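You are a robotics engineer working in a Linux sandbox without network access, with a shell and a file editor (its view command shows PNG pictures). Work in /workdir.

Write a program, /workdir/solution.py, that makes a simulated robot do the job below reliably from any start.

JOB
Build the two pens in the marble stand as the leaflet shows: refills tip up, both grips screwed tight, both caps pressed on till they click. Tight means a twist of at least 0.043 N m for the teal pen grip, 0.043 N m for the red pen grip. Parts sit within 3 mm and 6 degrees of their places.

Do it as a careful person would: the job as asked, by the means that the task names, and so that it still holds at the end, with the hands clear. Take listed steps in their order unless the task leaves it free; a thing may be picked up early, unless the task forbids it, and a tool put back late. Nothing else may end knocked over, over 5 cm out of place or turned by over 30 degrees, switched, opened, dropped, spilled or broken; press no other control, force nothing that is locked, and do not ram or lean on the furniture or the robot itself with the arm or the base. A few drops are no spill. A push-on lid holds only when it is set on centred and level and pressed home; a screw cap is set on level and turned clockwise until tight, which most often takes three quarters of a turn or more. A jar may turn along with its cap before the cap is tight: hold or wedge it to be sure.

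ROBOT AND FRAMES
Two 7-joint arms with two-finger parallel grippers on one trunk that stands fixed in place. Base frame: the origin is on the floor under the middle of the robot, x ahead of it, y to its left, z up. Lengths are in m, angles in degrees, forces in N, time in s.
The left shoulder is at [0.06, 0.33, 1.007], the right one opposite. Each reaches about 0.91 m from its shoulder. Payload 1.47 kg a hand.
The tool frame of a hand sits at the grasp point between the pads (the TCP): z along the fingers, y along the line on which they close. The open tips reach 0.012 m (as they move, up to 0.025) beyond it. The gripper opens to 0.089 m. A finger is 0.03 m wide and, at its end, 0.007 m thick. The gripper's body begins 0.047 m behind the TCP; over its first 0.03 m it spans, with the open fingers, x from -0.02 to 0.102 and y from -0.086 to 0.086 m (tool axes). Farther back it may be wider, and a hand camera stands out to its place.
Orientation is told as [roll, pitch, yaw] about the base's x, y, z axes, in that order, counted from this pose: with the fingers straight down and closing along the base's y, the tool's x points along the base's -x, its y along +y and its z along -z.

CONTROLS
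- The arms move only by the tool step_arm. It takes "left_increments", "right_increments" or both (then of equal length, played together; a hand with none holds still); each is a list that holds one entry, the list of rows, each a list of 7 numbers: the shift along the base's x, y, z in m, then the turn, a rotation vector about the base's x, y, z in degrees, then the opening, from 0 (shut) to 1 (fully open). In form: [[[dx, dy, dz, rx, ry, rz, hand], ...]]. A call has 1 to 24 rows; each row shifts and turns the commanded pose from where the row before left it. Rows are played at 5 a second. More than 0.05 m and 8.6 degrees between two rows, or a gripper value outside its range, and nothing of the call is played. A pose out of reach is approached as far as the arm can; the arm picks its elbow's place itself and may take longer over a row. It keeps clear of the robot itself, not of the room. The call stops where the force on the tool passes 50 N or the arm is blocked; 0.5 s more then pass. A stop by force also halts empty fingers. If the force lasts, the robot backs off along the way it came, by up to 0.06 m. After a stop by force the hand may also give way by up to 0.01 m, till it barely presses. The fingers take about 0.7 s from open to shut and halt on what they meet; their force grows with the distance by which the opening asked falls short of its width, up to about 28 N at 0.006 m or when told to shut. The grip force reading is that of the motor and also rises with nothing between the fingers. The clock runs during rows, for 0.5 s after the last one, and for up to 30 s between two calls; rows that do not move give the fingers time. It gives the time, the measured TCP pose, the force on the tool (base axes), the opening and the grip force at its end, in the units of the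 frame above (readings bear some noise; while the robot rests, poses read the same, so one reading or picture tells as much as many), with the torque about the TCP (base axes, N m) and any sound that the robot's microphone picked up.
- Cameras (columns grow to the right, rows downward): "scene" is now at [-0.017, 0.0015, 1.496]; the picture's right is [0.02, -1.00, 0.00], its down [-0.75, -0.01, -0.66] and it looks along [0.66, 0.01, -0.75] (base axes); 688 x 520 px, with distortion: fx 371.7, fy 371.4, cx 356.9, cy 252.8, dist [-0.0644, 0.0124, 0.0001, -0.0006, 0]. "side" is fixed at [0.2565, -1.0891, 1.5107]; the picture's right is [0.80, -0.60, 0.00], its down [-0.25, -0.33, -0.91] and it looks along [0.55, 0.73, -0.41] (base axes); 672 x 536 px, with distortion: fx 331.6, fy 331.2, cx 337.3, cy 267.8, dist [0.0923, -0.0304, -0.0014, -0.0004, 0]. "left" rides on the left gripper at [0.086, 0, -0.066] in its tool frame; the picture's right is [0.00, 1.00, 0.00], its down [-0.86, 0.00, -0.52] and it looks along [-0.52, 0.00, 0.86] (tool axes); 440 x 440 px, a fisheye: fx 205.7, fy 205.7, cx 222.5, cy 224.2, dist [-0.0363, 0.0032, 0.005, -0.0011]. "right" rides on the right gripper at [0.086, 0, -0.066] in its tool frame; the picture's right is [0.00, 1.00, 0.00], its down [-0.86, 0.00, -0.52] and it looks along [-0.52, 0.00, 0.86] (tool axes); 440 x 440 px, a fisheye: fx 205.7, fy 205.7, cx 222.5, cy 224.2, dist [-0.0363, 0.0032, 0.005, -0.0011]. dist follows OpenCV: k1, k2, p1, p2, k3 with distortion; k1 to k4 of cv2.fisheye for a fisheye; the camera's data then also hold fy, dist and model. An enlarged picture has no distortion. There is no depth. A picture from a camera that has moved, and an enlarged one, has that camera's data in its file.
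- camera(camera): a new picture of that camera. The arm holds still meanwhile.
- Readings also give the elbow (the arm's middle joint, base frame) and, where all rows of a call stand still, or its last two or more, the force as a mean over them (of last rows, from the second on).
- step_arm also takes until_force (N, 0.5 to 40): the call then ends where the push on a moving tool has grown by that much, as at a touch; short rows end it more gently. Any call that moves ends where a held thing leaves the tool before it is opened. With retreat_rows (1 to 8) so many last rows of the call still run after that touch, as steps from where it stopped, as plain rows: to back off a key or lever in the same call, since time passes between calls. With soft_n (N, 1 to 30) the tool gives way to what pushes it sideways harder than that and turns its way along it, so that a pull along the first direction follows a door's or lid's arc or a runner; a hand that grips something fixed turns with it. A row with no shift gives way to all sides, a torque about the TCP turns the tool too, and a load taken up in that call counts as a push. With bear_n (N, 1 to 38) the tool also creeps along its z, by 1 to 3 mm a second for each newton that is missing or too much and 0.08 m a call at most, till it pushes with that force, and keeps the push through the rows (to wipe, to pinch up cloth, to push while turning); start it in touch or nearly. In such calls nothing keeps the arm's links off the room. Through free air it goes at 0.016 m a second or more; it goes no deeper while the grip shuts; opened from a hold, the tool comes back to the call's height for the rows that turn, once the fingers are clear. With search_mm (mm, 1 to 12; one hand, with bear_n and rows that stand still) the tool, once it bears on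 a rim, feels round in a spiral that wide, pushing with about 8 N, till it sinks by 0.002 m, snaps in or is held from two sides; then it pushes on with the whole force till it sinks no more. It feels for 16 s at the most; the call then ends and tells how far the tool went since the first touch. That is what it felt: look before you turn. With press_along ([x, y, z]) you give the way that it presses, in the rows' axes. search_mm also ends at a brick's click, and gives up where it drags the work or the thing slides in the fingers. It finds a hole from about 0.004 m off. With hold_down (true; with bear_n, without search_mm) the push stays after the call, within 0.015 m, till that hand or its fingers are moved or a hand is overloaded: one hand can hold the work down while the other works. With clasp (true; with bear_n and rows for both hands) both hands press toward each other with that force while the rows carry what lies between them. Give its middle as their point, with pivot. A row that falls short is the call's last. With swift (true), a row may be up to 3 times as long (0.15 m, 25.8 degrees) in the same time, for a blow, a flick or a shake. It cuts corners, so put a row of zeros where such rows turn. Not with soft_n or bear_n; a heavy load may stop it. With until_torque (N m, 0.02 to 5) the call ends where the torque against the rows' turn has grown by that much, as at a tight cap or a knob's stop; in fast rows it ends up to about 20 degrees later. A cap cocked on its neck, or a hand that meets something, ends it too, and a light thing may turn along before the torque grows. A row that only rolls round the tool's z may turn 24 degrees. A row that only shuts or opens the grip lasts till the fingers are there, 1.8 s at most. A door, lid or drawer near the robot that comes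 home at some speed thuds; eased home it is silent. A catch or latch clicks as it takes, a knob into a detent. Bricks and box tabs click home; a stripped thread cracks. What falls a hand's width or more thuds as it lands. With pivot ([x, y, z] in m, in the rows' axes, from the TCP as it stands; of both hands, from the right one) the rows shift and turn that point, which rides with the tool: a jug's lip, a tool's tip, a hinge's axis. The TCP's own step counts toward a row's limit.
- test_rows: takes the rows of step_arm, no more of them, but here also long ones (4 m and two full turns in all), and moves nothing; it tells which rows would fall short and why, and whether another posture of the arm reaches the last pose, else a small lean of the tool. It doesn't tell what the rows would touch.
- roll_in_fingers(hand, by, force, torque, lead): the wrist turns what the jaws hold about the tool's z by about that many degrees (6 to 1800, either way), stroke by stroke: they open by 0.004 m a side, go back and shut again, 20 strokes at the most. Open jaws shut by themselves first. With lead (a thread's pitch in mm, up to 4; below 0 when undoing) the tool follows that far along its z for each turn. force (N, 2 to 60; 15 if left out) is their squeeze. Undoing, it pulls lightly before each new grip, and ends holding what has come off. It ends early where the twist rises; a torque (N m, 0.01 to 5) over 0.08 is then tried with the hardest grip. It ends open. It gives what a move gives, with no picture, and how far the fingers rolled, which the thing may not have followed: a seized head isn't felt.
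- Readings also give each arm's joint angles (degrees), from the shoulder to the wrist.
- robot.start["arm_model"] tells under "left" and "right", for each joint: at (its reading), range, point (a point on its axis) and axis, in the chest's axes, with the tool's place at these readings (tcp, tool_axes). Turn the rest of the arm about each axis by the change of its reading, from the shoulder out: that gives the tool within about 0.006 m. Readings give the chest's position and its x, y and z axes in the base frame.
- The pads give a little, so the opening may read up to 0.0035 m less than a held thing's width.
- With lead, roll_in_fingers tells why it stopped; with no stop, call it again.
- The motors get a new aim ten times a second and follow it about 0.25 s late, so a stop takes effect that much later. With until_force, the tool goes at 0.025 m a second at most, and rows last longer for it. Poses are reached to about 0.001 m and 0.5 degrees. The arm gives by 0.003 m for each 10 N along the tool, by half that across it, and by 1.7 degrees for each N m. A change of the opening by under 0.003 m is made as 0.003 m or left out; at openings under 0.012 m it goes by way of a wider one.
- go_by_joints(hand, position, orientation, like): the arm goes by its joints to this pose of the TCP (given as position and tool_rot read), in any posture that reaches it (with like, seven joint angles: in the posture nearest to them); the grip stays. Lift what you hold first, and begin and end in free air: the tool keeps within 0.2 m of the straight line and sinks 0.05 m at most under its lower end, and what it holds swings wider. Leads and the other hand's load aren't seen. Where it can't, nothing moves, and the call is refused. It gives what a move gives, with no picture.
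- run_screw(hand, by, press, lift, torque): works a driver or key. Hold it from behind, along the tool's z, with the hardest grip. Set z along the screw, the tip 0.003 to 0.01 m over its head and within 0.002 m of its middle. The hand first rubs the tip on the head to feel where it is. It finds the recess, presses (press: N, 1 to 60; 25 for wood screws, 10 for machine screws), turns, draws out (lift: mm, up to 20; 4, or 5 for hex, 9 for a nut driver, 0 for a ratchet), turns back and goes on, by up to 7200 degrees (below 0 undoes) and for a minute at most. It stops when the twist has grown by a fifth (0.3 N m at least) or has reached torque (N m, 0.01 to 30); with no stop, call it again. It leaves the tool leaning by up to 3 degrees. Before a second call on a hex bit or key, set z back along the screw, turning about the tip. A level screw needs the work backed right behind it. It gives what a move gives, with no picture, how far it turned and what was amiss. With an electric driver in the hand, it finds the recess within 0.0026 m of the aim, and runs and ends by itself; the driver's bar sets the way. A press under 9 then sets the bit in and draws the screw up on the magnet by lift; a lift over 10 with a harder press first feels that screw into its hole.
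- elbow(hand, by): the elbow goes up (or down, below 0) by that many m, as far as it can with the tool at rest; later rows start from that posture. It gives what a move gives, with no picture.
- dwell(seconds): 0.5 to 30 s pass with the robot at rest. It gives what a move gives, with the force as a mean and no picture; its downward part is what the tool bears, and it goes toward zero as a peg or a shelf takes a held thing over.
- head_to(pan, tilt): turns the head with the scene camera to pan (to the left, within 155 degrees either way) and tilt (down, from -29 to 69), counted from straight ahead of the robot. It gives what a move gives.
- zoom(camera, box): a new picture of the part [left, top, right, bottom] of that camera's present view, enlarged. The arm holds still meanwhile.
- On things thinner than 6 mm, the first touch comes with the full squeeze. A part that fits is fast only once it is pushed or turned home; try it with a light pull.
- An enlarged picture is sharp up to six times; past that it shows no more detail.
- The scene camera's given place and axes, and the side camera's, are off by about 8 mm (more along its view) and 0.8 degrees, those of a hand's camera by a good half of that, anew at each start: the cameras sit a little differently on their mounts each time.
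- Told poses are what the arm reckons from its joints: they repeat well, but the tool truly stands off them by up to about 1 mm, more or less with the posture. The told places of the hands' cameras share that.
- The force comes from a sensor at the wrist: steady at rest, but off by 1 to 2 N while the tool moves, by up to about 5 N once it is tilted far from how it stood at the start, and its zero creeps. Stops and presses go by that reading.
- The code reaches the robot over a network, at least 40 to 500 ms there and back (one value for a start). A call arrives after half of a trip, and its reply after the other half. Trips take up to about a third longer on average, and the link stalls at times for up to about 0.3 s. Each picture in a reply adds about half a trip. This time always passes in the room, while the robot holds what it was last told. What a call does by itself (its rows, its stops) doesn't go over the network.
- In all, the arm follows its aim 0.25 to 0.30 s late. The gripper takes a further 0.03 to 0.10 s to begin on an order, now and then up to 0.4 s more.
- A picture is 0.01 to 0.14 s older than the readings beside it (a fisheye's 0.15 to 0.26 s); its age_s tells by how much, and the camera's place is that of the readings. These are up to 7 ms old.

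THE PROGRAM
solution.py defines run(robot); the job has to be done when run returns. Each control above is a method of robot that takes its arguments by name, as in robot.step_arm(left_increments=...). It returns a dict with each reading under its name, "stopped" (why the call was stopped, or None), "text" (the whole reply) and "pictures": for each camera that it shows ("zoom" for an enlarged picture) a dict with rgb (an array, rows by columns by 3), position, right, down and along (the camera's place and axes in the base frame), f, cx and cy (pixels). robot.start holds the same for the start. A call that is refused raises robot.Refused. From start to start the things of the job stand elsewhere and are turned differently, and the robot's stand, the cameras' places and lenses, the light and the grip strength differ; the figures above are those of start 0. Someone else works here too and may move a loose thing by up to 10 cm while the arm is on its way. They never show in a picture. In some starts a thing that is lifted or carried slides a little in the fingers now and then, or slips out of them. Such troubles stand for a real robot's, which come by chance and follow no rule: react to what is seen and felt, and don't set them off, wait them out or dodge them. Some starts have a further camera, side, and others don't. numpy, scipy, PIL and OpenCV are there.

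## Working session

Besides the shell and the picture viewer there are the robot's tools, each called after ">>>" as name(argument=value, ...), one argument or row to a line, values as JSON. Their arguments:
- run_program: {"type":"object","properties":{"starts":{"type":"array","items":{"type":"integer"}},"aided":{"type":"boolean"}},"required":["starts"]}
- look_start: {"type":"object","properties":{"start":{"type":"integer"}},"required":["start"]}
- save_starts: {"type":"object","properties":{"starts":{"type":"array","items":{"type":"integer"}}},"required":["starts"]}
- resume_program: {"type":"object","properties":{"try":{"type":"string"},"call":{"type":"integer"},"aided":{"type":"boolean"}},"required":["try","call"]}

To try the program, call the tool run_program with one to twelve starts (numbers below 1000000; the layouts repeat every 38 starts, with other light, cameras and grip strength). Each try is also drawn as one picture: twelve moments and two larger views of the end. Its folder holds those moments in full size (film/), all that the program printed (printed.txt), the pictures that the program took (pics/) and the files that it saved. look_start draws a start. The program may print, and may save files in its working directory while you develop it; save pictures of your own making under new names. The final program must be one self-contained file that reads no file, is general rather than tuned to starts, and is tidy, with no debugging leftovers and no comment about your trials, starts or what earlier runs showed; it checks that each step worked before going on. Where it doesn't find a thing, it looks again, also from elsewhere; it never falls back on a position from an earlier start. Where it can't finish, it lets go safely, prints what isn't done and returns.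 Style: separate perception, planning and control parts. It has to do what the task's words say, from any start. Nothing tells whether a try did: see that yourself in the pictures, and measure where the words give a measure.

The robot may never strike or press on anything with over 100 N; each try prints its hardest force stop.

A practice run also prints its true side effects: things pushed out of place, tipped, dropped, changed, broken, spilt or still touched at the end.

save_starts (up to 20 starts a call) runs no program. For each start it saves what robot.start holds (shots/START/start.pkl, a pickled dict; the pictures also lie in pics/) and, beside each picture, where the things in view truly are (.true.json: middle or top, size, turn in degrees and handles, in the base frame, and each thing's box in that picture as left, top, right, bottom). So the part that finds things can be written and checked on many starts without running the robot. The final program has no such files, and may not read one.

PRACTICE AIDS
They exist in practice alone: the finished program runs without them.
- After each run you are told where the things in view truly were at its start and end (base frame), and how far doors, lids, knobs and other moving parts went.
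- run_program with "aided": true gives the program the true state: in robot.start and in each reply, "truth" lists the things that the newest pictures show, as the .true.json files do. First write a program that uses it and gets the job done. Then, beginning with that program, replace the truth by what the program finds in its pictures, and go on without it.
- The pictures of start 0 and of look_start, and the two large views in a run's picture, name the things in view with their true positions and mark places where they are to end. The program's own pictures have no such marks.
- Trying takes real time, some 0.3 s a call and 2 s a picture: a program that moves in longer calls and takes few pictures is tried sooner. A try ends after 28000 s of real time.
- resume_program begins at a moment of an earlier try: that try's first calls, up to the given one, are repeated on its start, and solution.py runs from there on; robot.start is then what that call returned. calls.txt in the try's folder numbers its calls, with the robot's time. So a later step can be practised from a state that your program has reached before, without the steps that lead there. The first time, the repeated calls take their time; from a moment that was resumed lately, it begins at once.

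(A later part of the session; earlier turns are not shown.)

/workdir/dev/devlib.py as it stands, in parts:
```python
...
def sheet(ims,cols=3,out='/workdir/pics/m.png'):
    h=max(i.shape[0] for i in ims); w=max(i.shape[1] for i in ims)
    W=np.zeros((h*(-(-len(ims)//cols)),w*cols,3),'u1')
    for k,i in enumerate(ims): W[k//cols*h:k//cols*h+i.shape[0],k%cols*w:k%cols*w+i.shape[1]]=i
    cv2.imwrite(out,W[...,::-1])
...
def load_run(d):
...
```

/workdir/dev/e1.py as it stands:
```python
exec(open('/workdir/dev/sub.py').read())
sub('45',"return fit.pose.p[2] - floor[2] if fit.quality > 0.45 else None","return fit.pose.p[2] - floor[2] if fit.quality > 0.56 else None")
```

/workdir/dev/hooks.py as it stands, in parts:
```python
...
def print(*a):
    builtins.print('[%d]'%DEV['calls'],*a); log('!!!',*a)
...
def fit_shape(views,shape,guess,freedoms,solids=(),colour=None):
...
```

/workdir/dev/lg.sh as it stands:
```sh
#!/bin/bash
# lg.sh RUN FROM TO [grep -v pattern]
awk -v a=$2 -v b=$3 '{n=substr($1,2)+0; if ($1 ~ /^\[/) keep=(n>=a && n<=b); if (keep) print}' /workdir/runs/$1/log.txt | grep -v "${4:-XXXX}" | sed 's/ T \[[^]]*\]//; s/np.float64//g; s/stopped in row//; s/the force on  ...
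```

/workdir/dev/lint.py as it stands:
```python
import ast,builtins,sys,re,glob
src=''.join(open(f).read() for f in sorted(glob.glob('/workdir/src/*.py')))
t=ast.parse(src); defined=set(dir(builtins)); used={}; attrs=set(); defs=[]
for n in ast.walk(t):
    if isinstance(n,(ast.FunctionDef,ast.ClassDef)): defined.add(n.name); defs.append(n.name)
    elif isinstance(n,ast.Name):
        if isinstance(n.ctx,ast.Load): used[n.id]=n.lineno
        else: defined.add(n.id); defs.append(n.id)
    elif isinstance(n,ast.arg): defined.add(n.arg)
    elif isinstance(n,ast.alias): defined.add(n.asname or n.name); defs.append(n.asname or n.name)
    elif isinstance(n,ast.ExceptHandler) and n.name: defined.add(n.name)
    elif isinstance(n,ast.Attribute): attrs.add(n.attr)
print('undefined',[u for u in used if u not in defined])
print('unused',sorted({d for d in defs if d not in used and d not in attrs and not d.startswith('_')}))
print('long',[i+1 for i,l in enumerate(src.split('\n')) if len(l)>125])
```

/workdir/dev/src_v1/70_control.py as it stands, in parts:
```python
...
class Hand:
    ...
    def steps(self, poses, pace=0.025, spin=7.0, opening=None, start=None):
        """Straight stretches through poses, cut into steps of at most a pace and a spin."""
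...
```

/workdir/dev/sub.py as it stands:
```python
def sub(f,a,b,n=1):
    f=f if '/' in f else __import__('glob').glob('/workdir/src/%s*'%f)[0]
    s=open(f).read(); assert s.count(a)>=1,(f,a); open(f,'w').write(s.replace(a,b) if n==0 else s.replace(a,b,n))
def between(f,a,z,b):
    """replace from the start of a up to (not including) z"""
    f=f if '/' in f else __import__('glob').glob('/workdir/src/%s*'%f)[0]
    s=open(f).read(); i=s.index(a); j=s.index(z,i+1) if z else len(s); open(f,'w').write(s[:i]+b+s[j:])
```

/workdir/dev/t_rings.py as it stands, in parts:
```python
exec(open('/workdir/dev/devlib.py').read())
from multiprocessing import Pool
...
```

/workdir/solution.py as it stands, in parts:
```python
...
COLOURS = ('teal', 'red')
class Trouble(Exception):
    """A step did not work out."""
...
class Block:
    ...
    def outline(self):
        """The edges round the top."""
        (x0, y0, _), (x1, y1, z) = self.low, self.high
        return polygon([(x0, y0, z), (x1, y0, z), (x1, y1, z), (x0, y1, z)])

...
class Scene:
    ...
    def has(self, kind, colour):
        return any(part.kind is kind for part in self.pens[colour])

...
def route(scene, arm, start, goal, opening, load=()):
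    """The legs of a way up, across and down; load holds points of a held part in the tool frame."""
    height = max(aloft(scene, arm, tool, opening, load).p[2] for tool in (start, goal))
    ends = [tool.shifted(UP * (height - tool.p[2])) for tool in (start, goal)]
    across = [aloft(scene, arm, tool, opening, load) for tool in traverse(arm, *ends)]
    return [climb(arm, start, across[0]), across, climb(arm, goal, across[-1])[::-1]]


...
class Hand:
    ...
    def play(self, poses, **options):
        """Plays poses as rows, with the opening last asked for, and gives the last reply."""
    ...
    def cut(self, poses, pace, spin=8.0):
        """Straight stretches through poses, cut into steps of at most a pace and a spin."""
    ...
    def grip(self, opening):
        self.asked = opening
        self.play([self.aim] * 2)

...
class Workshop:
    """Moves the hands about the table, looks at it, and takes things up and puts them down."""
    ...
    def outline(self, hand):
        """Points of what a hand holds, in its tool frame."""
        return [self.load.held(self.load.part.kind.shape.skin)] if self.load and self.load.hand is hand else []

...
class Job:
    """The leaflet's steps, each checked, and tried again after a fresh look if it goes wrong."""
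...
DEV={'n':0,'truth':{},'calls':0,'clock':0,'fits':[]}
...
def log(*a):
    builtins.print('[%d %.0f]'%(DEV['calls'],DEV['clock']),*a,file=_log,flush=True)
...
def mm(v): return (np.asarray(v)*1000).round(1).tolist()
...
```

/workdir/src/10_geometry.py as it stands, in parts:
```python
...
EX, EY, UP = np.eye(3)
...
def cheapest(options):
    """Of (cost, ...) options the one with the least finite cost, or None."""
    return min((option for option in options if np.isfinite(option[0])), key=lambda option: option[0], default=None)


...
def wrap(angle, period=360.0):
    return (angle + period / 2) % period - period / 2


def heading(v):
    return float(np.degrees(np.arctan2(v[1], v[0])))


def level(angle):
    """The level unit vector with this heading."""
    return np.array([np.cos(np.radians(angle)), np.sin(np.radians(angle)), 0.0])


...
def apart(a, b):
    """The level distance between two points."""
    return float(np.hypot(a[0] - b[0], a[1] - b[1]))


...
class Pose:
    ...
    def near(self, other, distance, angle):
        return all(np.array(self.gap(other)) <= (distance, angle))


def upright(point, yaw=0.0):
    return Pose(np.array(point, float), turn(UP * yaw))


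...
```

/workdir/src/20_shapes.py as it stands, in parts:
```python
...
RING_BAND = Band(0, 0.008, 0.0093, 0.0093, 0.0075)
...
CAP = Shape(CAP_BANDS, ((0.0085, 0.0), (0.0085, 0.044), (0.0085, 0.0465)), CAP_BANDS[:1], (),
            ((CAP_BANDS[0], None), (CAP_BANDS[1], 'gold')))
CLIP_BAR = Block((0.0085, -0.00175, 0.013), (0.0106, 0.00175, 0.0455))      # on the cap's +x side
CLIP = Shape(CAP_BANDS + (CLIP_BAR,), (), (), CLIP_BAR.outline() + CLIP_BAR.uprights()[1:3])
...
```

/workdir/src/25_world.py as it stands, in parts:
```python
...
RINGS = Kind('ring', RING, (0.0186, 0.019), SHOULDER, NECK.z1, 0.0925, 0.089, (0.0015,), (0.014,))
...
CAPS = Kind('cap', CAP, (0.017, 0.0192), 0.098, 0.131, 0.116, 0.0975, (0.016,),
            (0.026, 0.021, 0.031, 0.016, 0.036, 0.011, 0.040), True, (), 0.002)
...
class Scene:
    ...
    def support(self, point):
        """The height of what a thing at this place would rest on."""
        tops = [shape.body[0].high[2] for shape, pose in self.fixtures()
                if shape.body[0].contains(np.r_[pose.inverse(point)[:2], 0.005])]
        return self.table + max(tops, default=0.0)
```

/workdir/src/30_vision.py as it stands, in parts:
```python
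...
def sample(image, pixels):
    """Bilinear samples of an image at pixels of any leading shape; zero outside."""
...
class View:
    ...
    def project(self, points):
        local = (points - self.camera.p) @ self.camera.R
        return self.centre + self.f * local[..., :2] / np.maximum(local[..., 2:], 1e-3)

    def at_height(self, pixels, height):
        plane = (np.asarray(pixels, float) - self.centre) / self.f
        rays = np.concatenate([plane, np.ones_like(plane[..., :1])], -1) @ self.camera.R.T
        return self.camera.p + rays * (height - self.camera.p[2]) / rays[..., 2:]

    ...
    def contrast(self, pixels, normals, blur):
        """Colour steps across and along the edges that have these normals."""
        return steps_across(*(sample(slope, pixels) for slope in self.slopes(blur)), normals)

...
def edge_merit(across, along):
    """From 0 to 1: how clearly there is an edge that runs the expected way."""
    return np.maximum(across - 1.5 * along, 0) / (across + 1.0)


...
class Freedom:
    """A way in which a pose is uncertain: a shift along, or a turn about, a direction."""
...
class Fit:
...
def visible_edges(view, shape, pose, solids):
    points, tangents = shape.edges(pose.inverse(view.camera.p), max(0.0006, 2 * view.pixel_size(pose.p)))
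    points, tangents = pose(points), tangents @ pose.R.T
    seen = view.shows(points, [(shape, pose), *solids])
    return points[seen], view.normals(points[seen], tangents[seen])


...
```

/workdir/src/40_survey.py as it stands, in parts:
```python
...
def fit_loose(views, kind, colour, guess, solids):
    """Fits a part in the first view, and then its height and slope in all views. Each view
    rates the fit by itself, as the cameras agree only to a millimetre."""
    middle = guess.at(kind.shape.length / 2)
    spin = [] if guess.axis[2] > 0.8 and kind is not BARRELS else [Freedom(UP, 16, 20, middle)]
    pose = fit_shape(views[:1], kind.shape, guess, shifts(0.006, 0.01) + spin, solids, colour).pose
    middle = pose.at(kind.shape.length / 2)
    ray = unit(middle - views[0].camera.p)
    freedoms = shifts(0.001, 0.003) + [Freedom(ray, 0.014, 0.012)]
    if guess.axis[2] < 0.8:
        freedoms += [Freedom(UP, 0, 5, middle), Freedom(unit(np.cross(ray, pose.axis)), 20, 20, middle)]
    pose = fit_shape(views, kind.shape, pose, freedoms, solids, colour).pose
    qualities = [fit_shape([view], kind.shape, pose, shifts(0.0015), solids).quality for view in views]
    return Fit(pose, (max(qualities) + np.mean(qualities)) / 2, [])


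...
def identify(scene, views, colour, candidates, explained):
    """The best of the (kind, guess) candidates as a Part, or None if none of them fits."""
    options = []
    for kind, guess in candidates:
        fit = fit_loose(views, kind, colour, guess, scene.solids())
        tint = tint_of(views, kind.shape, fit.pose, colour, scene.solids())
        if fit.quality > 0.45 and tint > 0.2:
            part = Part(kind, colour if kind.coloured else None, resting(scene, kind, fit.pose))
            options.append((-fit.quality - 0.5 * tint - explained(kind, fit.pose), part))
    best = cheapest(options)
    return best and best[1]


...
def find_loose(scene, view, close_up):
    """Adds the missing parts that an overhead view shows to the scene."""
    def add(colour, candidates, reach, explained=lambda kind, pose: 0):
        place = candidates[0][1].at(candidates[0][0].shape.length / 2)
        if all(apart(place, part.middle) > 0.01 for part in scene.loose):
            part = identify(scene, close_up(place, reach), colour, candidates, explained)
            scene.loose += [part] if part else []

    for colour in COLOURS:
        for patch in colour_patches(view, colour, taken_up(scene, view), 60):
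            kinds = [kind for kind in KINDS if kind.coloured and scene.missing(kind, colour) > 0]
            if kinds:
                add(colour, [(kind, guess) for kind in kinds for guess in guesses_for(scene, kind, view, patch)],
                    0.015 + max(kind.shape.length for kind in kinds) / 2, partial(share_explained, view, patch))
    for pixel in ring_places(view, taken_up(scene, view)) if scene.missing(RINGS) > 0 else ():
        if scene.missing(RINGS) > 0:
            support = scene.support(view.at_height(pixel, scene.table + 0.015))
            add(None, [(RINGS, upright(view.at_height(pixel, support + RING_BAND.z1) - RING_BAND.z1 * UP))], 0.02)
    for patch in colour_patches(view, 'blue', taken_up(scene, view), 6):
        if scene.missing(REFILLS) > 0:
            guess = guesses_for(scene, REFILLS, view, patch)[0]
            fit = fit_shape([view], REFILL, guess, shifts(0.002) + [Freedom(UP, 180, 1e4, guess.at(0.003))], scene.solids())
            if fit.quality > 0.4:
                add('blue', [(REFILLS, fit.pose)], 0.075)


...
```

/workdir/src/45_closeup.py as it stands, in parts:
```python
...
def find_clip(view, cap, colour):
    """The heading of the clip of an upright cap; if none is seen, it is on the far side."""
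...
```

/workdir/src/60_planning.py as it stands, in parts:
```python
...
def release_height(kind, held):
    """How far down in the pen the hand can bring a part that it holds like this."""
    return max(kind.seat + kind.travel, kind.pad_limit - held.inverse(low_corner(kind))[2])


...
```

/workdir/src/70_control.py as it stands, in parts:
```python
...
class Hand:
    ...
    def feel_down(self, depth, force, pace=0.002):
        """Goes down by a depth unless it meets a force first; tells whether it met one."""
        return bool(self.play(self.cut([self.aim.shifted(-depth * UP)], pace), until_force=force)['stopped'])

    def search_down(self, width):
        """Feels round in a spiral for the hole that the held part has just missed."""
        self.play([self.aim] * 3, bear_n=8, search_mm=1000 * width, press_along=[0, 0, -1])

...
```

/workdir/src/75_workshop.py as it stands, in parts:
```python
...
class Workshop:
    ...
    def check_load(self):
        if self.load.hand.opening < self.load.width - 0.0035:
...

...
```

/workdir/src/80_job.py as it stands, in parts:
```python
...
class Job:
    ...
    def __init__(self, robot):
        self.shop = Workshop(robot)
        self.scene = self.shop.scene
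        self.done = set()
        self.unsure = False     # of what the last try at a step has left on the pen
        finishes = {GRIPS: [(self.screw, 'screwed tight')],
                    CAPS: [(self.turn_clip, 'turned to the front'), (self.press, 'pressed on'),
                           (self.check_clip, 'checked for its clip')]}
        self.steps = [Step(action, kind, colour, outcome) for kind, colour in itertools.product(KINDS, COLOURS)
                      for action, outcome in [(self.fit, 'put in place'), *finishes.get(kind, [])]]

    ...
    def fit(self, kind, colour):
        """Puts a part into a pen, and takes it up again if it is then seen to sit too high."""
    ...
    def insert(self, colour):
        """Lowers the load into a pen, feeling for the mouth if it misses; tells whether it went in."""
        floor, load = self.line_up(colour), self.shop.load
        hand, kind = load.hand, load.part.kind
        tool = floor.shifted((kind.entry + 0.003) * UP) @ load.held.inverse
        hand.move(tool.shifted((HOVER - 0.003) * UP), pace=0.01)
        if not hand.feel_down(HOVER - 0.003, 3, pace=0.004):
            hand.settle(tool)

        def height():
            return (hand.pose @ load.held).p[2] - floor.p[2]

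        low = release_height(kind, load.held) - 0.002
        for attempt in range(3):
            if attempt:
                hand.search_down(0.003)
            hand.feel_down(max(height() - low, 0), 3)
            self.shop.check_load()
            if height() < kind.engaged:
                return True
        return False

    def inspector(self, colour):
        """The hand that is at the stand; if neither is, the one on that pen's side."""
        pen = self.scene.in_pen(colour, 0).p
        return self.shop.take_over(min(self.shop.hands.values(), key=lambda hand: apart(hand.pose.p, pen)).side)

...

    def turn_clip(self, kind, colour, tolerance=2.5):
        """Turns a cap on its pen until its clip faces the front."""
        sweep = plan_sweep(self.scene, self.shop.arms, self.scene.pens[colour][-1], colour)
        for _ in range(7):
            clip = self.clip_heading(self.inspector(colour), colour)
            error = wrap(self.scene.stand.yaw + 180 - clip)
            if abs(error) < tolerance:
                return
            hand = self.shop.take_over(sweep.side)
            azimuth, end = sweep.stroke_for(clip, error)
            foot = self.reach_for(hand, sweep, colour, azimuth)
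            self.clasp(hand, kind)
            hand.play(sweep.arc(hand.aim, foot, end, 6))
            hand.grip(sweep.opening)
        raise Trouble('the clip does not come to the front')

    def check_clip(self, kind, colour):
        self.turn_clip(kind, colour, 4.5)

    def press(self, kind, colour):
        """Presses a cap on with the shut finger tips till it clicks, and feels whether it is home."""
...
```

```bash
cd /workdir && python3 - <<'EOF'
exec(open('dev/sub.py').read())
between('80',"        low = release_height(kind, load.held) - 0.002\n","    def inspector",
'''        low, searches = release_height(kind, load.held) - 0.002, 0
        while True:
            before = height()
            hand.feel_down(max(before - low, 0), 3)
            self.shop.check_load()
            stuck = height() > before - 0.0015
            if height() < kind.engaged or stuck and searches == 2:
                return height() < kind.engaged
            if stuck:
                hand.search_down(0.003)
                searches += 1

''')
sub('40',"""            support = scene.support(view.at_height(pixel, scene.table + 0.015))
            add(None, [(RINGS, upright(view.at_height(pixel, support + RING_BAND.z1) - RING_BAND.z1 * UP))], 0.02)
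""","""            supports = {scene.support(view.at_height(pixel, scene.table + 0.015) + 0.01 * level(a)) for a in range(0, 360, 90)}
            add(None, [(RINGS, upright(view.at_height(pixel, z + 0.004) - 0.004 * UP)) for z in sorted(supports)], 0.024)
""")
sub('40',"    return Fit(pose, (max(qualities) + np.mean(qualities)) / 2, [])","    return Fit(pose, 0.7 * max(qualities) + 0.3 * np.mean(qualities), [])")
sub('40',"        if fit.quality > 0.45 and tint > 0.2:","        if fit.quality > (0.48 if kind.shape.painted else 0.78) and tint > 0.2:")
EOF
cat > dev/final_truth.py <<'EOF'
import pickle,glob,sys,numpy as np
for run in sorted(glob.glob('/workdir/runs/%s*'%sys.argv[1])):
    try: o=pickle.load(open(run+'/dev.pkl','rb'))
    except Exception: continue
    H={}
    for t in sorted(o['views']):
        for th in o['views'][t]['truth'] or []:
            if 'barrel' in th['name']:
                e=(th['yaw']+90+30)%60-30
                if abs(th['centre'][2]-.796)<.002 and (not H.get(th['name']) or H[th['name']][-1][1]!=e): H.setdefault(th['name'],[]).append((t,e))
    print(run[-8:],{k[:3]:v for k,v in H.items()})
EOF
python3 dev/final_truth.py 027; python3 dev/final_truth.py 026
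```

```text
start153 {'tea': [(98, 1.0), (189, 2.0), (236, 1.0), (300, 0.0)], 'red': [(118, 0.0), (325, 1.0), (393, 0.0), (548, 1.0)]}
start158 {'tea': [(95, 1.0), (120, -1.0), (259, -2.0), (348, -4.0), (478, -3.0), (493, -2.0)], 'red': [(120, -2.0), (453, -3.0), (556, -2.0)]}
start161 {'tea': [(94, 0.0), (309, -2.0), (404, -1.0), (417, 0.0)], 'red': [(118, 0.0), (381, -1.0), (495, 0.0)]}
start164 {'tea': [(96, 0.0), (376, -2.0), (475, -1.0), (490, 0.0)], 'red': [(122, 0.0), (449, -2.0), (594, -1.0)]}
start165 {'tea': [(96, 0.0), (319, -2.0), (418, 0.0)], 'red': [(118, 0.0), (393, -2.0), (496, 0.0)]}
start166 {'tea': [(96, 0.0), (377, -1.0), (496, 0.0)], 'red': [(121, 0.0), (452, -2.0), (556, -1.0), (601, 0.0), (614, -5.0)]}
start168 {'tea': [(97, 0.0), (303, -1.0), (379, -2.0), (417, 0.0)], 'red': [(117, 0.0), (379, -1.0), (475, 0.0)]}
start169 {'tea': [(90, 0.0), (313, -1.0), (444, 0.0)], 'red': [(114, 0.0), (390, -1.0), (533, 0.0)]}
start172 {'tea': [(94, 0.0), (231, -1.0), (304, -2.0), (441, 0.0)], 'red': [(115, 0.0), (415, -2.0), (531, -1.0)]}
start173 {'tea': [(91, 0.0), (297, -1.0), (426, 0.0)], 'red': [(116, 1.0), (208, 0.0), (389, -2.0), (500, -1.0)]}
start179 {'tea': [(96, 1.0), (281, -1.0), (381, 0.0), (421, 1.0)], 'red': [(120, 0.0), (213, 1.0), (356, -1.0), (459, 0.0), (481, 1.0), (491, 0.0), (523, 1.0)]}
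start184 {'tea': [(93, 0.0), (287, -1.0), (458, 0.0)], 'red': [(119, 0.0), (357, -1.0), (484, 0.0)]}
start106 {'tea': [(71, 0.0), (252, -2.0), (349, 0.0)], 'red': [(90, 0.0), (326, -1.0), (401, 0.0)]}
start107 {'tea': [(67, 0.0), (283, -1.0), (400, 0.0)], 'red': [(90, 0.0), (353, -1.0), (482, 0.0)]}
start111 {'tea': [(68, 0.0), (265, -2.0), (501, 0.0)], 'red': [(87, 0.0), (348, -2.0), (591, -1.0), (604, 0.0)]}
start113 {'tea': [(68, 0.0), (260, -1.0), (409, 0.0)], 'red': [(89, 0.0), (278, 2.0), (325, -1.0), (458, 0.0)]}
start122 {'tea': [(74, 0.0)], 'red': [(93, 0.0)]}
_start76 {'tea': [(69, 0.0), (242, -2.0), (341, 0.0), (366, -1.0)], 'red': [(91, 0.0), (310, -3.0), (403, -2.0), (412, -1.0), (432, 0.0)]}
_start77 {'tea': [(70, 0.0), (258, -1.0)], 'red': [(92, 0.0)]}
_start80 {'tea': [(65, 0.0), (291, -1.0), (408, 0.0)], 'red': [(89, 0.0), (387, -2.0), (467, -1.0), (482, 0.0)]}
_start82 {'tea': [(69, 0.0)], 'red': [(87, 1.0), (180, 0.0), (393, -1.0), (492, 0.0)]}
_start86 {'tea': [(73, 0.0), (249, -2.0), (350, 0.0)], 'red': [(96, 0.0), (318, -1.0), (430, 0.0)]}
_start91 {'tea': [(69, 0.0), (93, -1.0), (274, -2.0), (431, -1.0)], 'red': [(93, -1.0), (393, -2.0), (497, 0.0)]}
_start99 {'tea': [(71, 0.0), (281, -1.0), (391, 0.0)], 'red': [(93, 0.0), (357, -1.0), (455, 0.0)]}
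```

```bash
cd /workdir && W=210 dev/lg.sh 027_start166 585 625 "fit[0-9]"
```

```text
[586 958]    . r 2  [620.9,-110.7,945.0] F [0.4,0.3,0.1] op 0.0 q [29,27,-10,84,5,69,-3] 
[586 958] >> feel_height right 
[586 958] << plan_touch ('right',0)
[587 958]    . r 2  [621.6,-110.3,926.2] F [0.3,0.5,0.2] op 0.0 q [29,28,-10,86,6,66,-4] 
[588 960]    . r 2  [620.7,-110.9,926.1] F [0.4,0.5,-0.1] op 0.0 q [29,28,-10,86,5,66,-4] 
[589 962]    . r 13 {'until_force': 2} [621.0,-110.5,920.0] F [0.4,0.5,0.7] op 0.0 q [29,28,-10,87,6,66,-4] {'stopped': ' 11 (right hand): FORCE
[589 962] << feel_height ((896.38),[620.2,-110.3,896.9])
[590 964]    . r 4  [621.1,-110.6,919.9] F [0.5,0.3,3.0] op 0.0 q [29,28,-10,87,6,65,-4] 
[591 965]    . r 4  [621.7,-110.7,920.0] F [0.2,0.4,6.8] op 0.0 q [29,28,-10,87,6,65,-4] 
[592 966]    . r 4  [621.5,-110.2,919.9] F [0.0,0.1,9.0] op 0.0 q [29,28,-10,87,5,65,-4] 
[593 968]    . r 4  [621.9,-110.4,919.8] F [0.0,0.1,11.2] op 0.0 q [29,28,-10,87,6,65,-4] 
[594 969]    . r 4  [621.4,-110.2,919.6] F [0.0,-0.1,14.9] op 0.0 q [29,28,-10,88,5,64,-3] 
[595 971]    . r 4  [621.3,-110.8,918.5] F [-0.4,0.0,16.5] op 0.0 q [29,28,-10,88,6,64,-4] {'heard': 'snap'}
[596 972]    . r 4  [621.9,-110.0,919.7] F [0.6,0.6,-0.3] op 0.0 q [29,29,-10,86,5,66,-4] 
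[596 972] >> feel_height right 
[596 972] << plan_touch ('right',0)
[597 973]    . r 2  [622.4,-111.0,926.4] F [0.4,0.3,0.1] op 0.0 q [29,28,-10,86,5,66,-4] 
[598 974]    . r 2  [620.2,-110.9,927.1] F [0.4,0.1,-0.1] op 0.0 q [29,28,-10,86,5,66,-3] 
[599 977]    . r 13 {'until_force': 2} [620.2,-110.8,918.9] F [0.5,0.4,0.7] op 0.0 q [29,28,-10,87,5,65,-3] {'stopped': ' 12 (right hand): FORCE
[599 977] << feel_height ((895.28),[620.2,-110.3,896.9])
[599 977] >> turn_clip cap red 
[599 977] << plan_sweep ('right',0,-99,141)
[600 980]    . r 9  [449.5,-72.9,946.0] F [0.7,0.7,-0.1] op 0.0 q [37,-11,-4,140,-1,32,1] 
[601 980] << find_clip (327.8,[('red pen cap',[619.0,-110.0,870.0],-87.0,0)])
[601 980] >> reach_for right right red 
[602 985]    . r 17  [619.4,-111.0,947.0] F [0.3,0.2,0.0] op 0.0307 q [27,27,-7,85,3,69,-110] 
[603 986]    . r 3  [619.1,-111.1,931.0] F [0.5,0.4,-0.1] op 0.0307 q [27,27,-7,87,3,66,-110] 
[605 988]    . r 2  [619.0,-111.1,931.1] F [0.5,0.3,0.1] op 0.0307 q [27,27,-7,87,3,66,-110] 
[606 990]    . r 11 {'until_force': 4} [618.7,-110.7,888.2] F [0.7,0.5,0.3] op 0.0307 q [26,29,-6,90,3,60,-110] 
[607 991]    . r 2  [619.7,-110.4,888.2] F [0.4,0.3,-0.3] op 0.0307 q [26,30,-6,90,3,60,-110] 
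[608 993]    . r 2  [619.7,-110.4,888.2] F [0.5,0.4,-0.2] op 0.018 q [26,30,-6,90,3,60,-110] 
[609 998]    . r 24  [618.1,-110.5,888.0] F [1.4,3.6,0.1] op 0.0167 q [44,32,-29,91,17,62,23] 
[610 999]    . r 1  [617.8,-110.2,888.0] F [-0.3,2.9,0.4] op 0.0164 q [45,32,-30,91,18,62,28] 
[611 1000]    . r 2  [618.2,-111.9,887.5] F [0.4,0.6,0.0] op 0.0307 q [45,32,-30,91,18,62,29] 
[612 1004]    . r 16  [448.3,-73.4,947.9] F [0.7,0.5,-0.2] op 0.0307 q [59,-13,-25,140,-10,32,7] 
[613 1005]    . r 2  [450.5,-72.7,946.6] F [0.5,0.5,-0.2] op 0.0307 q [59,-12,-25,139,-10,33,7] 
[614 1005] << find_clip (176.1,[('red pen cap',[619.0,-110.0,870.0],-92.0,0)])
[615 1007]    . l 2  [359.4,460.0,1120.4] F [-0.5,0.1,-0.4] op 0.0121 q [-26,-39,2,129,2,78,-2] 
[616 1012]    . r 21  [360.0,-460.4,1119.3] F [0.4,0.6,-0.2] op 0.0307 q [28,-48,-30,127,-27,86,28] 
[617 1013]    . r elbow {'by': 0.0422314547218312} [360.1,-460.5,1119.2] F [0.7,0.7,-0.1] op 0.0307 q [0,-40,-15,128,-12,80,12] 
```

```bash
cd /workdir && cat > dev/t_clip.py <<'EOF'
exec(open('/workdir/dev/devlib.py').read())
from multiprocessing import Pool
def detail(view, cap, colour):
    toward_eye = heading(view.camera.p - cap.p); options = []
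    for yaw in toward_eye + np.arange(-110, 111, 2):
        pose = upright(cap.p, yaw)
        points, normals = visible_edges(view, CLIP, pose, ())
        bar = pose([(CLIP_BAR.high[0], 0, z) for z in np.linspace(0.016, 0.040, 12)])
        tints = [sample(view.tints[tint], view.project(bar)).mean() for tint in (colour, 'wood')]
        if len(points) > 12:
            merit = edge_merit(*view.contrast(view.project(points), normals, 1.2)).mean()
            options.append((0.4 * tints[0] - 0.2 * tints[1] - merit, pose, tints, merit))
    cost, pose, tints, merit = cheapest(options)
    fit = fit_shape([view], CLIP, pose, [Freedom(UP, 0, 4, pose.p)])
    return cost, fit, tints, merit, toward_eye
def work(run):
    V,F=load_run(run); out=[]
    for f in F:
        if f['shape']=='CLIP':
            v=V[f['tags'][0]]; cap=upright(f['guess'][0])
            T=[t for t in v.truth if 'cap' in t['name'] and apart(t['centre'],cap.p)<.006]
            if not T: continue
            colour=T[0]['name'].split()[0]; true=T[0]['yaw']+270
            cost,fit,tints,merit,eye=detail(v,cap,colour)
            pts=v.project(cap(CAP.skin)); c=(pts.min(0)+pts.max(0))/2; s=np.ptp(pts,axis=0).max()*.6
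            im=cv2.resize(cv2.getRectSubPix(v.rgb.astype('u1'),(int(2*s),int(2*s)),tuple(map(float,c))),(260,260))
            out.append((run[-8:],f['tags'][0],colour,wrap(true-eye),wrap(fit.pose.yaw-true),cost,fit.quality,tints,merit,wrap(find_clip(v,cap,colour)-true),im))
    return out
R=sum(Pool(2).map(work,sorted(glob.glob('/workdir/runs/%s'%sys.argv[1]))),[])
pickle.dump(R,open('/tmp/clip.pkl','wb'))
ims=[]
for r in sorted(R,key=lambda r:abs(r[3])):
    bad=abs(r[9])>2.5 and abs(r[3])<90 or abs(r[3])>=90 and r[5]<-.25 and abs(r[4])>8
    if bad or r[5]>-.4 and abs(r[3])<80:
        print(r[0],r[1],r[2],'off eye %.0f err %.1f cost %.2f q %.2f'%r[3:7],np.round(r[7],2),'merit %.2f final %.1f'%r[8:10]); im=r[10].copy(); cv2.putText(im,'%s %d'%(r[0][-3:],r[1]),(5,15),0,.5,(255,255,0)); ims.append(im)
A=np.array([r[3:7]+r[9:10] for r in R]); near=abs(A[:,0])<45
print(len(R),'near',near.sum(),'err',np.percentile(A[near,1],[0,5,50,95,100]).round(1),'cost',np.percentile(A[near,2],[0,50,95,100]).round(2),'q',np.percentile(A[near,3],[0,5,50]).round(2))
far=abs(A[:,0])>125; print('far',far.sum(),'cost',np.sort(A[far,2]).round(2),'q',np.sort(A[far,3]).round(2))
if ims: sheet(ims[:18],6)
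EOF
python3 dev/t_clip.py '02[67]_*'
```

```text
start166 601 red off eye 35 err -2.2 cost -0.83 q 0.42 [0. 1.] merit 0.63 final 144.8
start164 490 teal off eye 42 err -2.9 cost -0.82 q 0.92 [0. 1.] merit 0.62 final -2.9
start179 481 red off eye 59 err -6.8 cost -0.78 q 0.69 [0. 1.] merit 0.58 final -6.8
start161 417 teal off eye -60 err 8.2 cost -0.77 q 0.78 [0. 1.] merit 0.57 final 8.2
start107 391 teal off eye -72 err -3.6 cost -0.80 q 0.64 [0.   0.99] merit 0.60 final -3.6
_start86 338 teal off eye -73 err -4.7 cost -0.82 q 0.60 [0. 1.] merit 0.62 final -4.7
_start91 417 teal off eye -74 err -4.4 cost -0.80 q 0.86 [0.   0.95] merit 0.61 final -4.4
_start82 416 teal off eye -74 err -28.9 cost -0.71 q 0.74 [0.   0.94] merit 0.52 final -28.9
_start76 330 teal off eye -75 err -2.6 cost -0.78 q 0.79 [0.   0.82] merit 0.62 final -2.6
start172 442 teal off eye -75 err -3.0 cost -0.82 q 0.78 [0. 1.] merit 0.62 final -3.0
start184 490 red off eye -76 err -2.6 cost -0.63 q 0.89 [0.   0.46] merit 0.54 final -2.6
start158 479 teal off eye -76 err -2.9 cost -0.77 q 0.90 [0.   0.71] merit 0.63 final -2.9
start164 552 red off eye -77 err -3.7 cost -0.91 q 0.88 [0. 1.] merit 0.71 final -3.7
start168 491 red off eye -80 err 14.2 cost -0.79 q 0.78 [0. 1.] merit 0.59 final 14.2
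_start80 482 red off eye -82 err -2.9 cost -0.85 q 0.94 [0.   0.81] merit 0.69 final -2.9
_start80 409 teal off eye -83 err -3.0 cost -0.84 q 0.96 [0.   0.95] merit 0.65 final -3.0
start113 459 red off eye -84 err -23.6 cost -0.75 q 0.73 [0. 1.] merit 0.55 final -23.6
start106 402 red off eye -84 err 18.4 cost -0.81 q 0.78 [0. 1.] merit 0.61 final 18.4
start173 489 red off eye -85 err -2.7 cost -0.88 q 0.90 [0.   0.82] merit 0.72 final -2.7
start111 604 red off eye 94 err -8.6 cost -0.90 q 0.88 [0.   0.98] merit 0.70 final -8.6
start161 405 teal off eye -115 err 59.0 cost -0.65 q 0.72 [0.   0.52] merit 0.55 final 59.0
start107 472 red off eye -117 err 60.0 cost -0.62 q 0.42 [0.   0.79] merit 0.46 final -62.5
start179 469 red off eye 118 err -60.1 cost -0.59 q 0.52 [0.   0.69] merit 0.46 final -60.1
_start86 396 red off eye -119 err 74.6 cost -0.61 q 0.66 [0.05 1.  ] merit 0.43 final 74.6
start169 544 red off eye 121 err -72.8 cost -0.63 q 0.31 [0. 1.] merit 0.43 final 59.3
start168 404 teal off eye -123 err 71.2 cost -0.50 q 0.35 [0.   0.22] merit 0.45 final -56.9
start111 592 red off eye -123 err 66.4 cost -0.46 q 0.41 [0.   0.64] merit 0.33 final -56.6
_start76 389 red off eye -124 err 80.3 cost -0.40 q 0.62 [0.01 0.49] merit 0.30 final 80.3
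start168 476 red off eye -125 err 80.2 cost -0.50 q 0.70 [0.   0.55] merit 0.39 final 80.2
start111 531 teal off eye 125 err -90.6 cost -0.46 q 0.57 [0.02 0.  ] merit 0.47 final -90.6
_start80 468 red off eye -125 err 80.1 cost -0.45 q 0.62 [0.   0.47] merit 0.36 final 80.1
start179 449 red off eye -126 err -176.6 cost -0.52 q 0.61 [0.   0.36] merit 0.45 final -176.6
_start99 380 teal off eye -128 err 156.7 cost -0.44 q 0.32 [0. 0.] merit 0.44 final -52.0
start166 545 red off eye -130 err 79.8 cost -0.50 q 0.31 [0.01 0.85] merit 0.34 final -49.8
start111 502 teal off eye -132 err 167.1 cost -0.46 q 0.73 [0. 0.] merit 0.46 final 167.1
start169 534 red off eye 154 err -116.6 cost -0.53 q 0.61 [0.01 0.76] merit 0.38 final -116.6
start164 476 teal off eye -155 err -172.0 cost -0.54 q 0.41 [0. 0.] merit 0.54 final -25.3
start111 520 teal off eye 160 err -124.6 cost -0.46 q 0.74 [0. 0.] merit 0.46 final -124.6
start111 511 teal off eye -166 err -159.1 cost -0.46 q 0.63 [0. 0.] merit 0.46 final -159.1
start179 459 red off eye 175 err -118.8 cost -0.50 q 0.62 [0.   0.29] merit 0.44 final -118.8
182 near 120 err [-2.9 -1.2  0.1  0.9  2.2] cost [-0.93 -0.83 -0.75 -0.71] q [0.42 0.82 0.87]
far 11 cost [-0.54 -0.53 -0.52 -0.5  -0.5  -0.46 -0.46 -0.46 -0.46 -0.45 -0.44] q [0.31 0.32 0.41 0.57 0.61 0.61 0.62 0.62 0.63 0.73 0.74]
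```

View /workdir/pics/m.png

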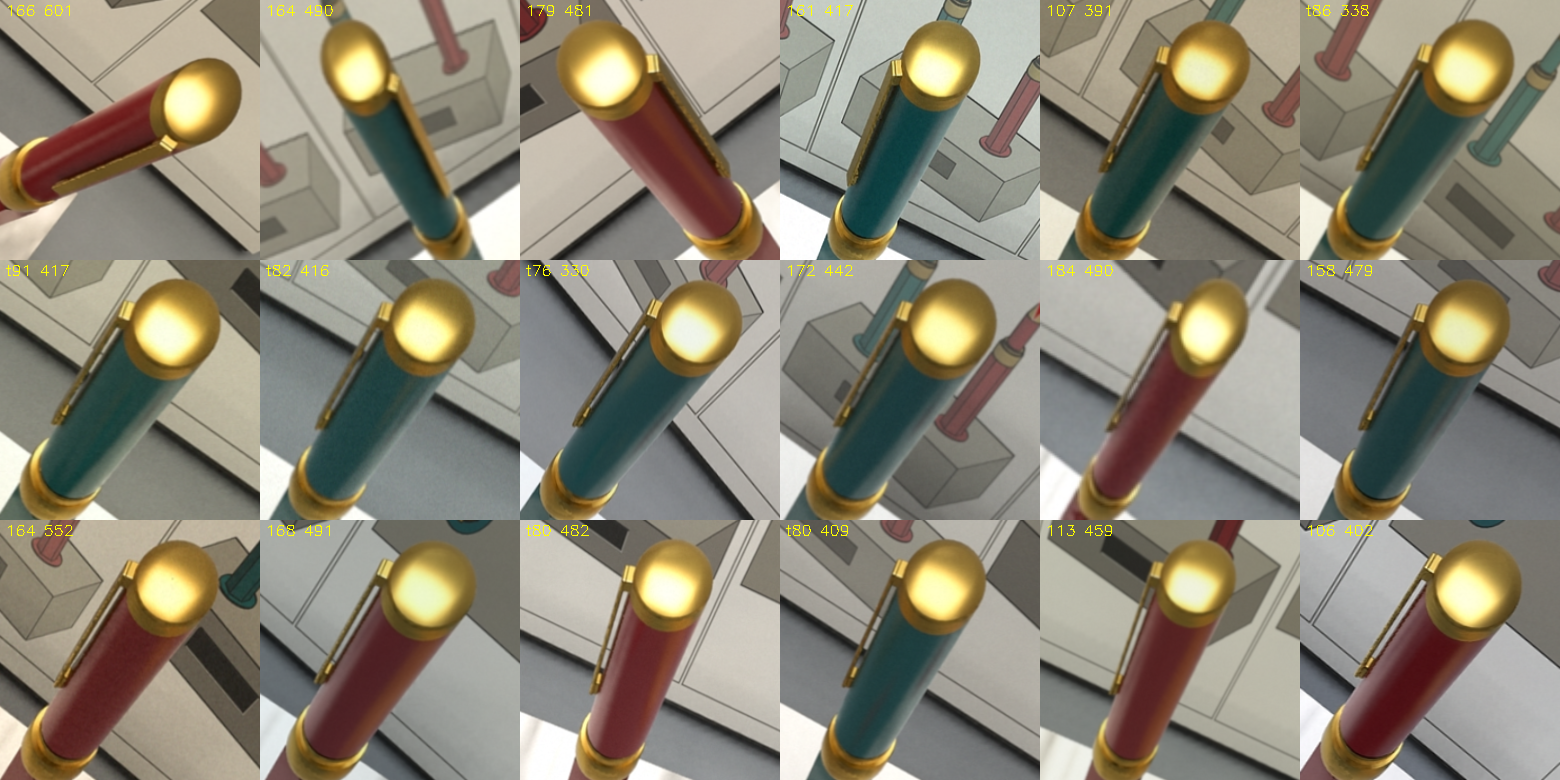

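```bash
cd /workdir && python3 - <<'EOF'
exec(open('dev/sub.py').read())
sub('45',"""    fit = fit_shape([view], CLIP, pose, [Freedom(UP, 0, 4, pose.p)])
    return fit.pose.yaw if cost < -0.3 and fit.quality > 0.5 else toward_eye + 180
""","""    return fit_shape([view], CLIP, pose, [Freedom(UP, 0, 4, pose.p)]).pose.yaw if cost < -0.6 else toward_eye + 180
""")
sub('80',"""                    CAPS: [(self.turn_clip, 'turned to the front'), (self.press, 'pressed on'),
                           (self.check_clip, 'checked for its clip')]}""","""                    CAPS: [(self.turn_clip, 'turned to the front'), (self.press, 'pressed on')]}""")
sub('80',"""    def check_clip(self, kind, colour):
        self.turn_clip(kind, colour, 4.5)

""","")
sub('80',"def turn_clip(self, kind, colour, tolerance=2.5):","def turn_clip(self, kind, colour):")
sub('80',"if abs(error) < tolerance:","if abs(error) < 2.5:")
EOF
grep -h "Trouble" runs/02[67]_*/log.txt | sed 's/^\[[0-9 ]*\] //' | cut -c1-170 | sort | uniq -c | sort -rn; cat dev/hooks.py
```

```text
      6 !!! Trouble with getting the red pen's cap pressed on: the cap is not seen on the pen.
      4 !!! Trouble with getting the teal pen's grip put in place: the part was not found.
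      4 !!! Trouble with getting the teal pen's cap put in place: the left hand did not arrive: it fell short.
      4 !!! Trouble with getting the red pen's grip put in place: the part was not found.
      3 !!! Trouble with getting the red pen's ring put in place: no hand can get at the part.
      2 !!! Trouble with getting the teal pen's cap put in place: the hand cannot bring it to the pen.
      2 !!! Trouble with getting the red pen's ring put in place: the ring is not where it was.
      1 !!! Trouble with getting the teal pen's ring put in place: the ring is not where it was.
      1 !!! Trouble with getting the teal pen's grip put in place: the grip is not where it was.
      1 !!! Trouble with getting the teal pen's grip put in place: it is not seen in its place.
      1 !!! Trouble with getting the teal pen's cap put in place: the right hand did not arrive: stopped in row 19 (right hand): the held thing left the tool; the commanded pose 
      1 !!! Trouble with getting the teal pen's cap put in place: the left hand did not arrive: stopped in row 20 (left hand): the held thing left the tool; the commanded pose is
      1 !!! Trouble with getting the teal pen's cap put in place: the cap is not where it was.
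      1 !!! Trouble with getting the red pen's refill put in place: the right hand did not arrive: stopped in row 15 (right hand): the held thing left the tool; the commanded pos
      1 !!! Trouble with getting the red pen's refill put in place: the fingers met something beside the refill.
      1 !!! Trouble with getting the red pen's grip put in place: no hand can get at the part.
      1 !!! Trouble with getting the red pen's grip put in place: it is not seen in its place.
      1 !!! Trouble with getting the red pen's cap put in place: the right hand did not arrive: stopped in row 7 (right hand): the held thing left the tool; the commanded pose is
      1 !!! Trouble with getting the red pen's cap put in place: the left hand did not arrive: stopped in row 9 (left hand): the held thing left the tool; the commanded pose is n

# ---- development hooks (never part of the final file) ----
import pickle, time, traceback, builtins
DEV={'n':0,'truth':{},'calls':0,'clock':0,'fits':[]}
_log=open('log.txt','w')
def log(*a):
    builtins.print('[%d %.0f]'%(DEV['calls'],DEV['clock']),*a,file=_log,flush=True)
def print(*a):
    builtins.print('[%d]'%DEV['calls'],*a); log('!!!',*a)
def mm(v): return (np.asarray(v)*1000).round(1).tolist()
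def _shape_name(shape):
    return next((k for k,v in globals().items() if v is shape and k.isupper()),'shape')
_fit_shape=fit_shape
def fit_shape(views,shape,guess,freedoms,solids=(),colour=None):
    fit=_fit_shape(views,shape,guess,freedoms,solids,colour)
    DEV['n']+=1
    tags=[getattr(v,'tag','o') for v in views]
    log('  fit%d'%DEV['n'],_shape_name(shape),'q%.2f'%fit.quality,mm(fit.pose.p),'d',mm(fit.pose.p-guess.p),'ax',np.degrees(fit.pose.axis).round(1).tolist(),'yaw %.1f'%fit.pose.yaw,tags)
    P=lambda p:(p.p,p.R)
    DEV['fits'].append(dict(n=DEV['n'],tags=tags,shape=_shape_name(shape),guess=P(guess),pose=P(fit.pose),q=fit.quality,colour=colour,
        free=[(f.direction,f.span,f.sigma,f.pivot) for f in freedoms],solids=[(_shape_name(s),P(p)) for s,p in solids]))
    return fit
_look=Hand.look
def _look2(self,points,margin=0.012):
    v=_look(self,points,margin); v.tag=DEV['calls']
    DEV.setdefault('views',{})[v.tag]=dict(f=v.f,c=v.centre,cp=v.camera.p,cR=v.camera.R,tp=v.tool.p,tR=v.tool.R,op=v.opening,side=self.side,truth=DEV['truth'])
    return v
Hand.look=_look2
_call=Link.call
def _call2(self,control,**a):
    DEV['calls']+=1
    try: r=_call(self,control,**a)
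    except Trouble as e: log('   refused',str(e)[:200]); raise
    DEV['clock']=r.get('clock',DEV['clock'])
    if r.get('truth'): DEV['truth']=r['truth']
    extra={k:v for k,v in r.items() if k not in('text','pictures','truth','clock','taken') and not k.startswith(('left','right','chest','head','stopped in')) and v}
    if 'stopped' in extra: extra['stopped']=extra['stopped'][:110]
    if control!='zoom':
        s='left' if ('left_increments' in a or a.get('hand')=='left') else 'right'
        log('   .',s[0],control if control!='step_arm' else len(a[s+'_increments'][0]),{k:v for k,v in a.items() if 'incr' not in k and k not in('like','position','orientation','hand')} or '',mm(r[s+'_position']),'F',r[s+'_contact_force'],'T',r[s+'_torque'],'op',r[s+'_opening'],'q',[round(q) for q in r[s+'_joint angles']],extra or '')
    return r
Link.call=_call2
def _traced(owner,name,after=None):
    f=getattr(owner,name) if owner else globals()[name]
    def g(*a,**k):
        if owner: log('>>',name,*[x if isinstance(x,str) else getattr(x,'name',None) or getattr(x,'side','') for x in a[1:]])
        r=f(*a,**k)
        if after: log('<<',name,after(r,*a))
        return r
    if owner: setattr(owner,name,g)
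    else: globals()[name]=g
def _true(word): return [(t['name'],mm(t['centre']),t.get('yaw'),t.get('tilt')) for t in DEV['truth'] if word in t['name'] and 'rack' not in t['name']]
def _parts(scene): return '\n'+'\n'.join('      %s %s %s ax %s'%(p.colour,p.kind.name,mm(p.middle),p.pose.axis.round(2)) for p in scene.loose)+'\n      '+str([(n,mm(p.p),round(p.yaw,1)) for n in('stand','leaflet','rack','board') for p in[getattr(scene,n)] if p])
for _n in ('fit','screw','press','insert','recover','reach_for','turn_clip','put_aside'): _traced(Job,_n)
for _n in ('approach','take','put_down'): _traced(Workshop,_n)
_traced(Workshop,'feel_height',lambda r,s,h,p:(r and round(r*1000,2),mm(p)))
_traced(None,'still_possible',lambda r,*a:r)
_traced(Workshop,'calibrate',lambda r,s,h:(mm(h.correction.p),turn_vector(h.correction.R).round(2).tolist(),mm(r.p),round(r.yaw,2)))
_traced(None,'calibrate_camera',lambda r,*a:(mm(r[1]),round(r[2],2),list(map(len,a[0]))))
_traced(None,'survey',lambda r,scene,*a:_parts(scene))
_traced(None,'plan_pick',lambda r,*a:r and (r.side,'tilt',round(angle_between(r.held.axis,-UP)),'held',mm(r.held.p),'gap',r.gap,'az',round(heading(r.tool.R[:,0]))))
_traced(None,'plan_sweep',lambda r,*a:(r.side,r.tilt,round(r.low),round(r.high)))
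_traced(None,'refind',lambda r,v,s,part,span:(r and mm(r.at(part.kind.shape.length/2)),sorted(_true(part.kind.name),key=lambda t:np.linalg.norm(np.array(t[1])/1000-part.middle))[:1]))
_traced(None,'find_in_hand',lambda r,v,kind,g,s:(r and mm(r.at(kind.shape.length/2)),'guess',mm(g.at(kind.shape.length/2)),sorted(_true(kind.name),key=lambda t:np.linalg.norm(np.array(t[1])/1000-g.p))[:1]))
_traced(None,'find_on_pen',lambda r,v,s,c,kind:(r and round((r-kind.seat)*1000,2),[t for t in _true(kind.name)+(_true('barrel') if kind is GRIPS else []) if apart(np.array(t[1])/1000,s.in_pen(c,0).p)<.02]))
_traced(None,'plan_touch',lambda r,*a:(r[0],round(angle_between(r[1].axis,-UP))))
_traced(None,'plan_shift',lambda r,*a:r[0] and (r[0].side,r[0].width,mm(r[1].p)))
_traced(None,'find_clip',lambda r,v,cap,c:(round(r,1),_true(c+' pen cap')))
_run=run
def run(robot):
    try: _run(robot)
    except Exception:
        log(traceback.format_exc()); builtins.print(traceback.format_exc()[-900:])
    pickle.dump(dict(views=DEV.get('views'),fits=DEV['fits'],states=DEV.get('states')),open('dev.pkl','wb'))
    builtins.print('clock',DEV['clock'],'calls',DEV['calls'])
_steps_left=Job.steps_left
def _state(job):
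    P=lambda p:p and (p.p.tolist(),p.R.tolist()); PP=lambda q:(KINDS.index(q.kind),q.colour,P(q.pose)); s=job.scene
    return dict(calls=DEV['calls'],fix={n:P(getattr(s,n)) for n in('stand','leaflet','rack','board')},loose=[PP(q) for q in s.loose],pens={c:[PP(q) for q in s.pens[c]] for c in COLOURS},
      hands={k:(P(h.aim),h.asked,P(h.correction),h.offset.tolist(),{a:(v if a!='rgb' else None) for a,v in h.lens.items() if a in('f','cx','cy','dist','rgb')}) for k,h in job.shop.hands.items()},done=[str(x) for x in job.done],start=DEV['start'])
def _steps_left2(self):
    if not self.shop.load and self.scene.stand and DEV.get('saved')!=DEV['calls']:
        DEV['saved']=DEV['calls']; DEV.setdefault('states',{})[DEV['calls']]=_state(self)
    return _steps_left(self)
Job.steps_left=_steps_left2
RESUME=None
_init=Job.__init__
def _init2(self,robot):
    J=lambda x:{k:J(v) for k,v in x.items()} if isinstance(x,dict) else np.asarray(x).tolist()
    if not RESUME:
        DEV['start']={k:J(robot.start[k]) for k in('arm_model','chest position','chest axes')}
        return _init(self,robot)
    R=RESUME; DEV['calls']=R['calls']; DEV['start']=R['start']; P=lambda p:p and Pose(np.array(p[0]),np.array(p[1])); PP=lambda q:Part(KINDS[q[0]],q[1],P(q[2]))
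    robot.start.update(R['start']); robot.start['pictures']={k:dict(h[4],rgb=np.zeros((440,440,3))) for k,h in R['hands'].items()}
    _init(self,robot); s=self.scene
    for n,p in R['fix'].items(): setattr(s,n,P(p))
    s.loose=[PP(q) for q in R['loose']]; s.pens={c:[PP(q) for q in R['pens'][c]] for c in COLOURS}
    for k,h in self.shop.hands.items():
        e=R['hands'][k]; h.aim,h.asked,h.correction,h.offset=P(e[0]),e[1],P(e[2]),np.array(e[3])
    self.done={x for x in self.steps if str(x) in R['done']}
    self.prepare=lambda:None
    first=[R.get('skip_survey',True)]; rec=self.recover
    def recover(*a):
        if first[0]: first[0]=False
        else: rec(*a)
    self.recover=recover
Job.__init__=_init2
```

```bash
cd /workdir && cat dev/build.sh; cat > dev/inject.py <<'EOF'

# ---- practice only: let a part fall on the way, to exercise the recovery ----
INJECT=dict(kinds=('barrel','ring','refill','grip'),stop="the teal pen's grip screwed tight")
_travel=Workshop.travel
def _travel2(self,hand,goal,opening=None):
    if 'rng' not in DEV:
        DEV['rng']=np.random.default_rng(int(abs(hand.lens['f']*1e4))%100000); DEV['todo']={k:(0 if k=='grip' else int(DEV['rng'].integers(2))) for k in INJECT['kinds']}; DEV['seen']={}
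    load=self.load
    if load and load.hand is hand and DEV.get('lining') and load.part.kind.name in DEV['todo']:
        name=load.part.kind.name
        if sum(self.scene.has(load.part.kind,c) for c in COLOURS)==DEV['todo'][name]:
            del DEV['todo'][name]
            up,across,down=route(self.scene,hand.arm,hand.aim,goal,hand.asked,self.outline(hand))
            way=up+across[1:]; k=int(DEV['rng'].integers(1,len(way)))
            hand.play(hand.cut(way[1:k+1],0.04)); hand.asked=load.width+0.01; hand.play(hand.cut(way[k:k+3]+way[k:k+3][-1:]*2,0.04)); hand.grip(0)
            log('INJECTED',name,mm((way[k]@load.held).p))
            raise Trouble('injected drop')
    return _travel(self,hand,goal,opening)
Workshop.travel=_travel2
_line_up=Job.line_up
def _line_up2(self,colour):
    DEV['lining']=True
    try: return _line_up(self,colour)
    finally: DEV['lining']=False
Job.line_up=_line_up2
_init3=Job.__init__
def _init4(self,robot):
    _init3(self,robot)
    if INJECT['stop']: self.steps=self.steps[:[str(s) for s in self.steps].index(INJECT['stop'])]
Job.__init__=_init4
EOF
dev/build.sh dev dev/inject.py && tail -5 solution.py && python3 dev/lint.py | head
```

```text
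#!/bin/bash
# build.sh final | build.sh dev [extra files]
cd /workdir
if [ "$1" = final ]; then cat src/*.py > solution.py; else shift; cat src/*.py dev/hooks.py "$@" > solution.py; fi
python3 -m py_compile solution.py
_init3=Job.__init__
def _init4(self,robot):
    _init3(self,robot)
    if INJECT['stop']: self.steps=self.steps[:[str(s) for s in self.steps].index(INJECT['stop'])]
Job.__init__=_init4
undefined []
unused ['run']
long [354, 981, 1428, 1429, 2087]
```

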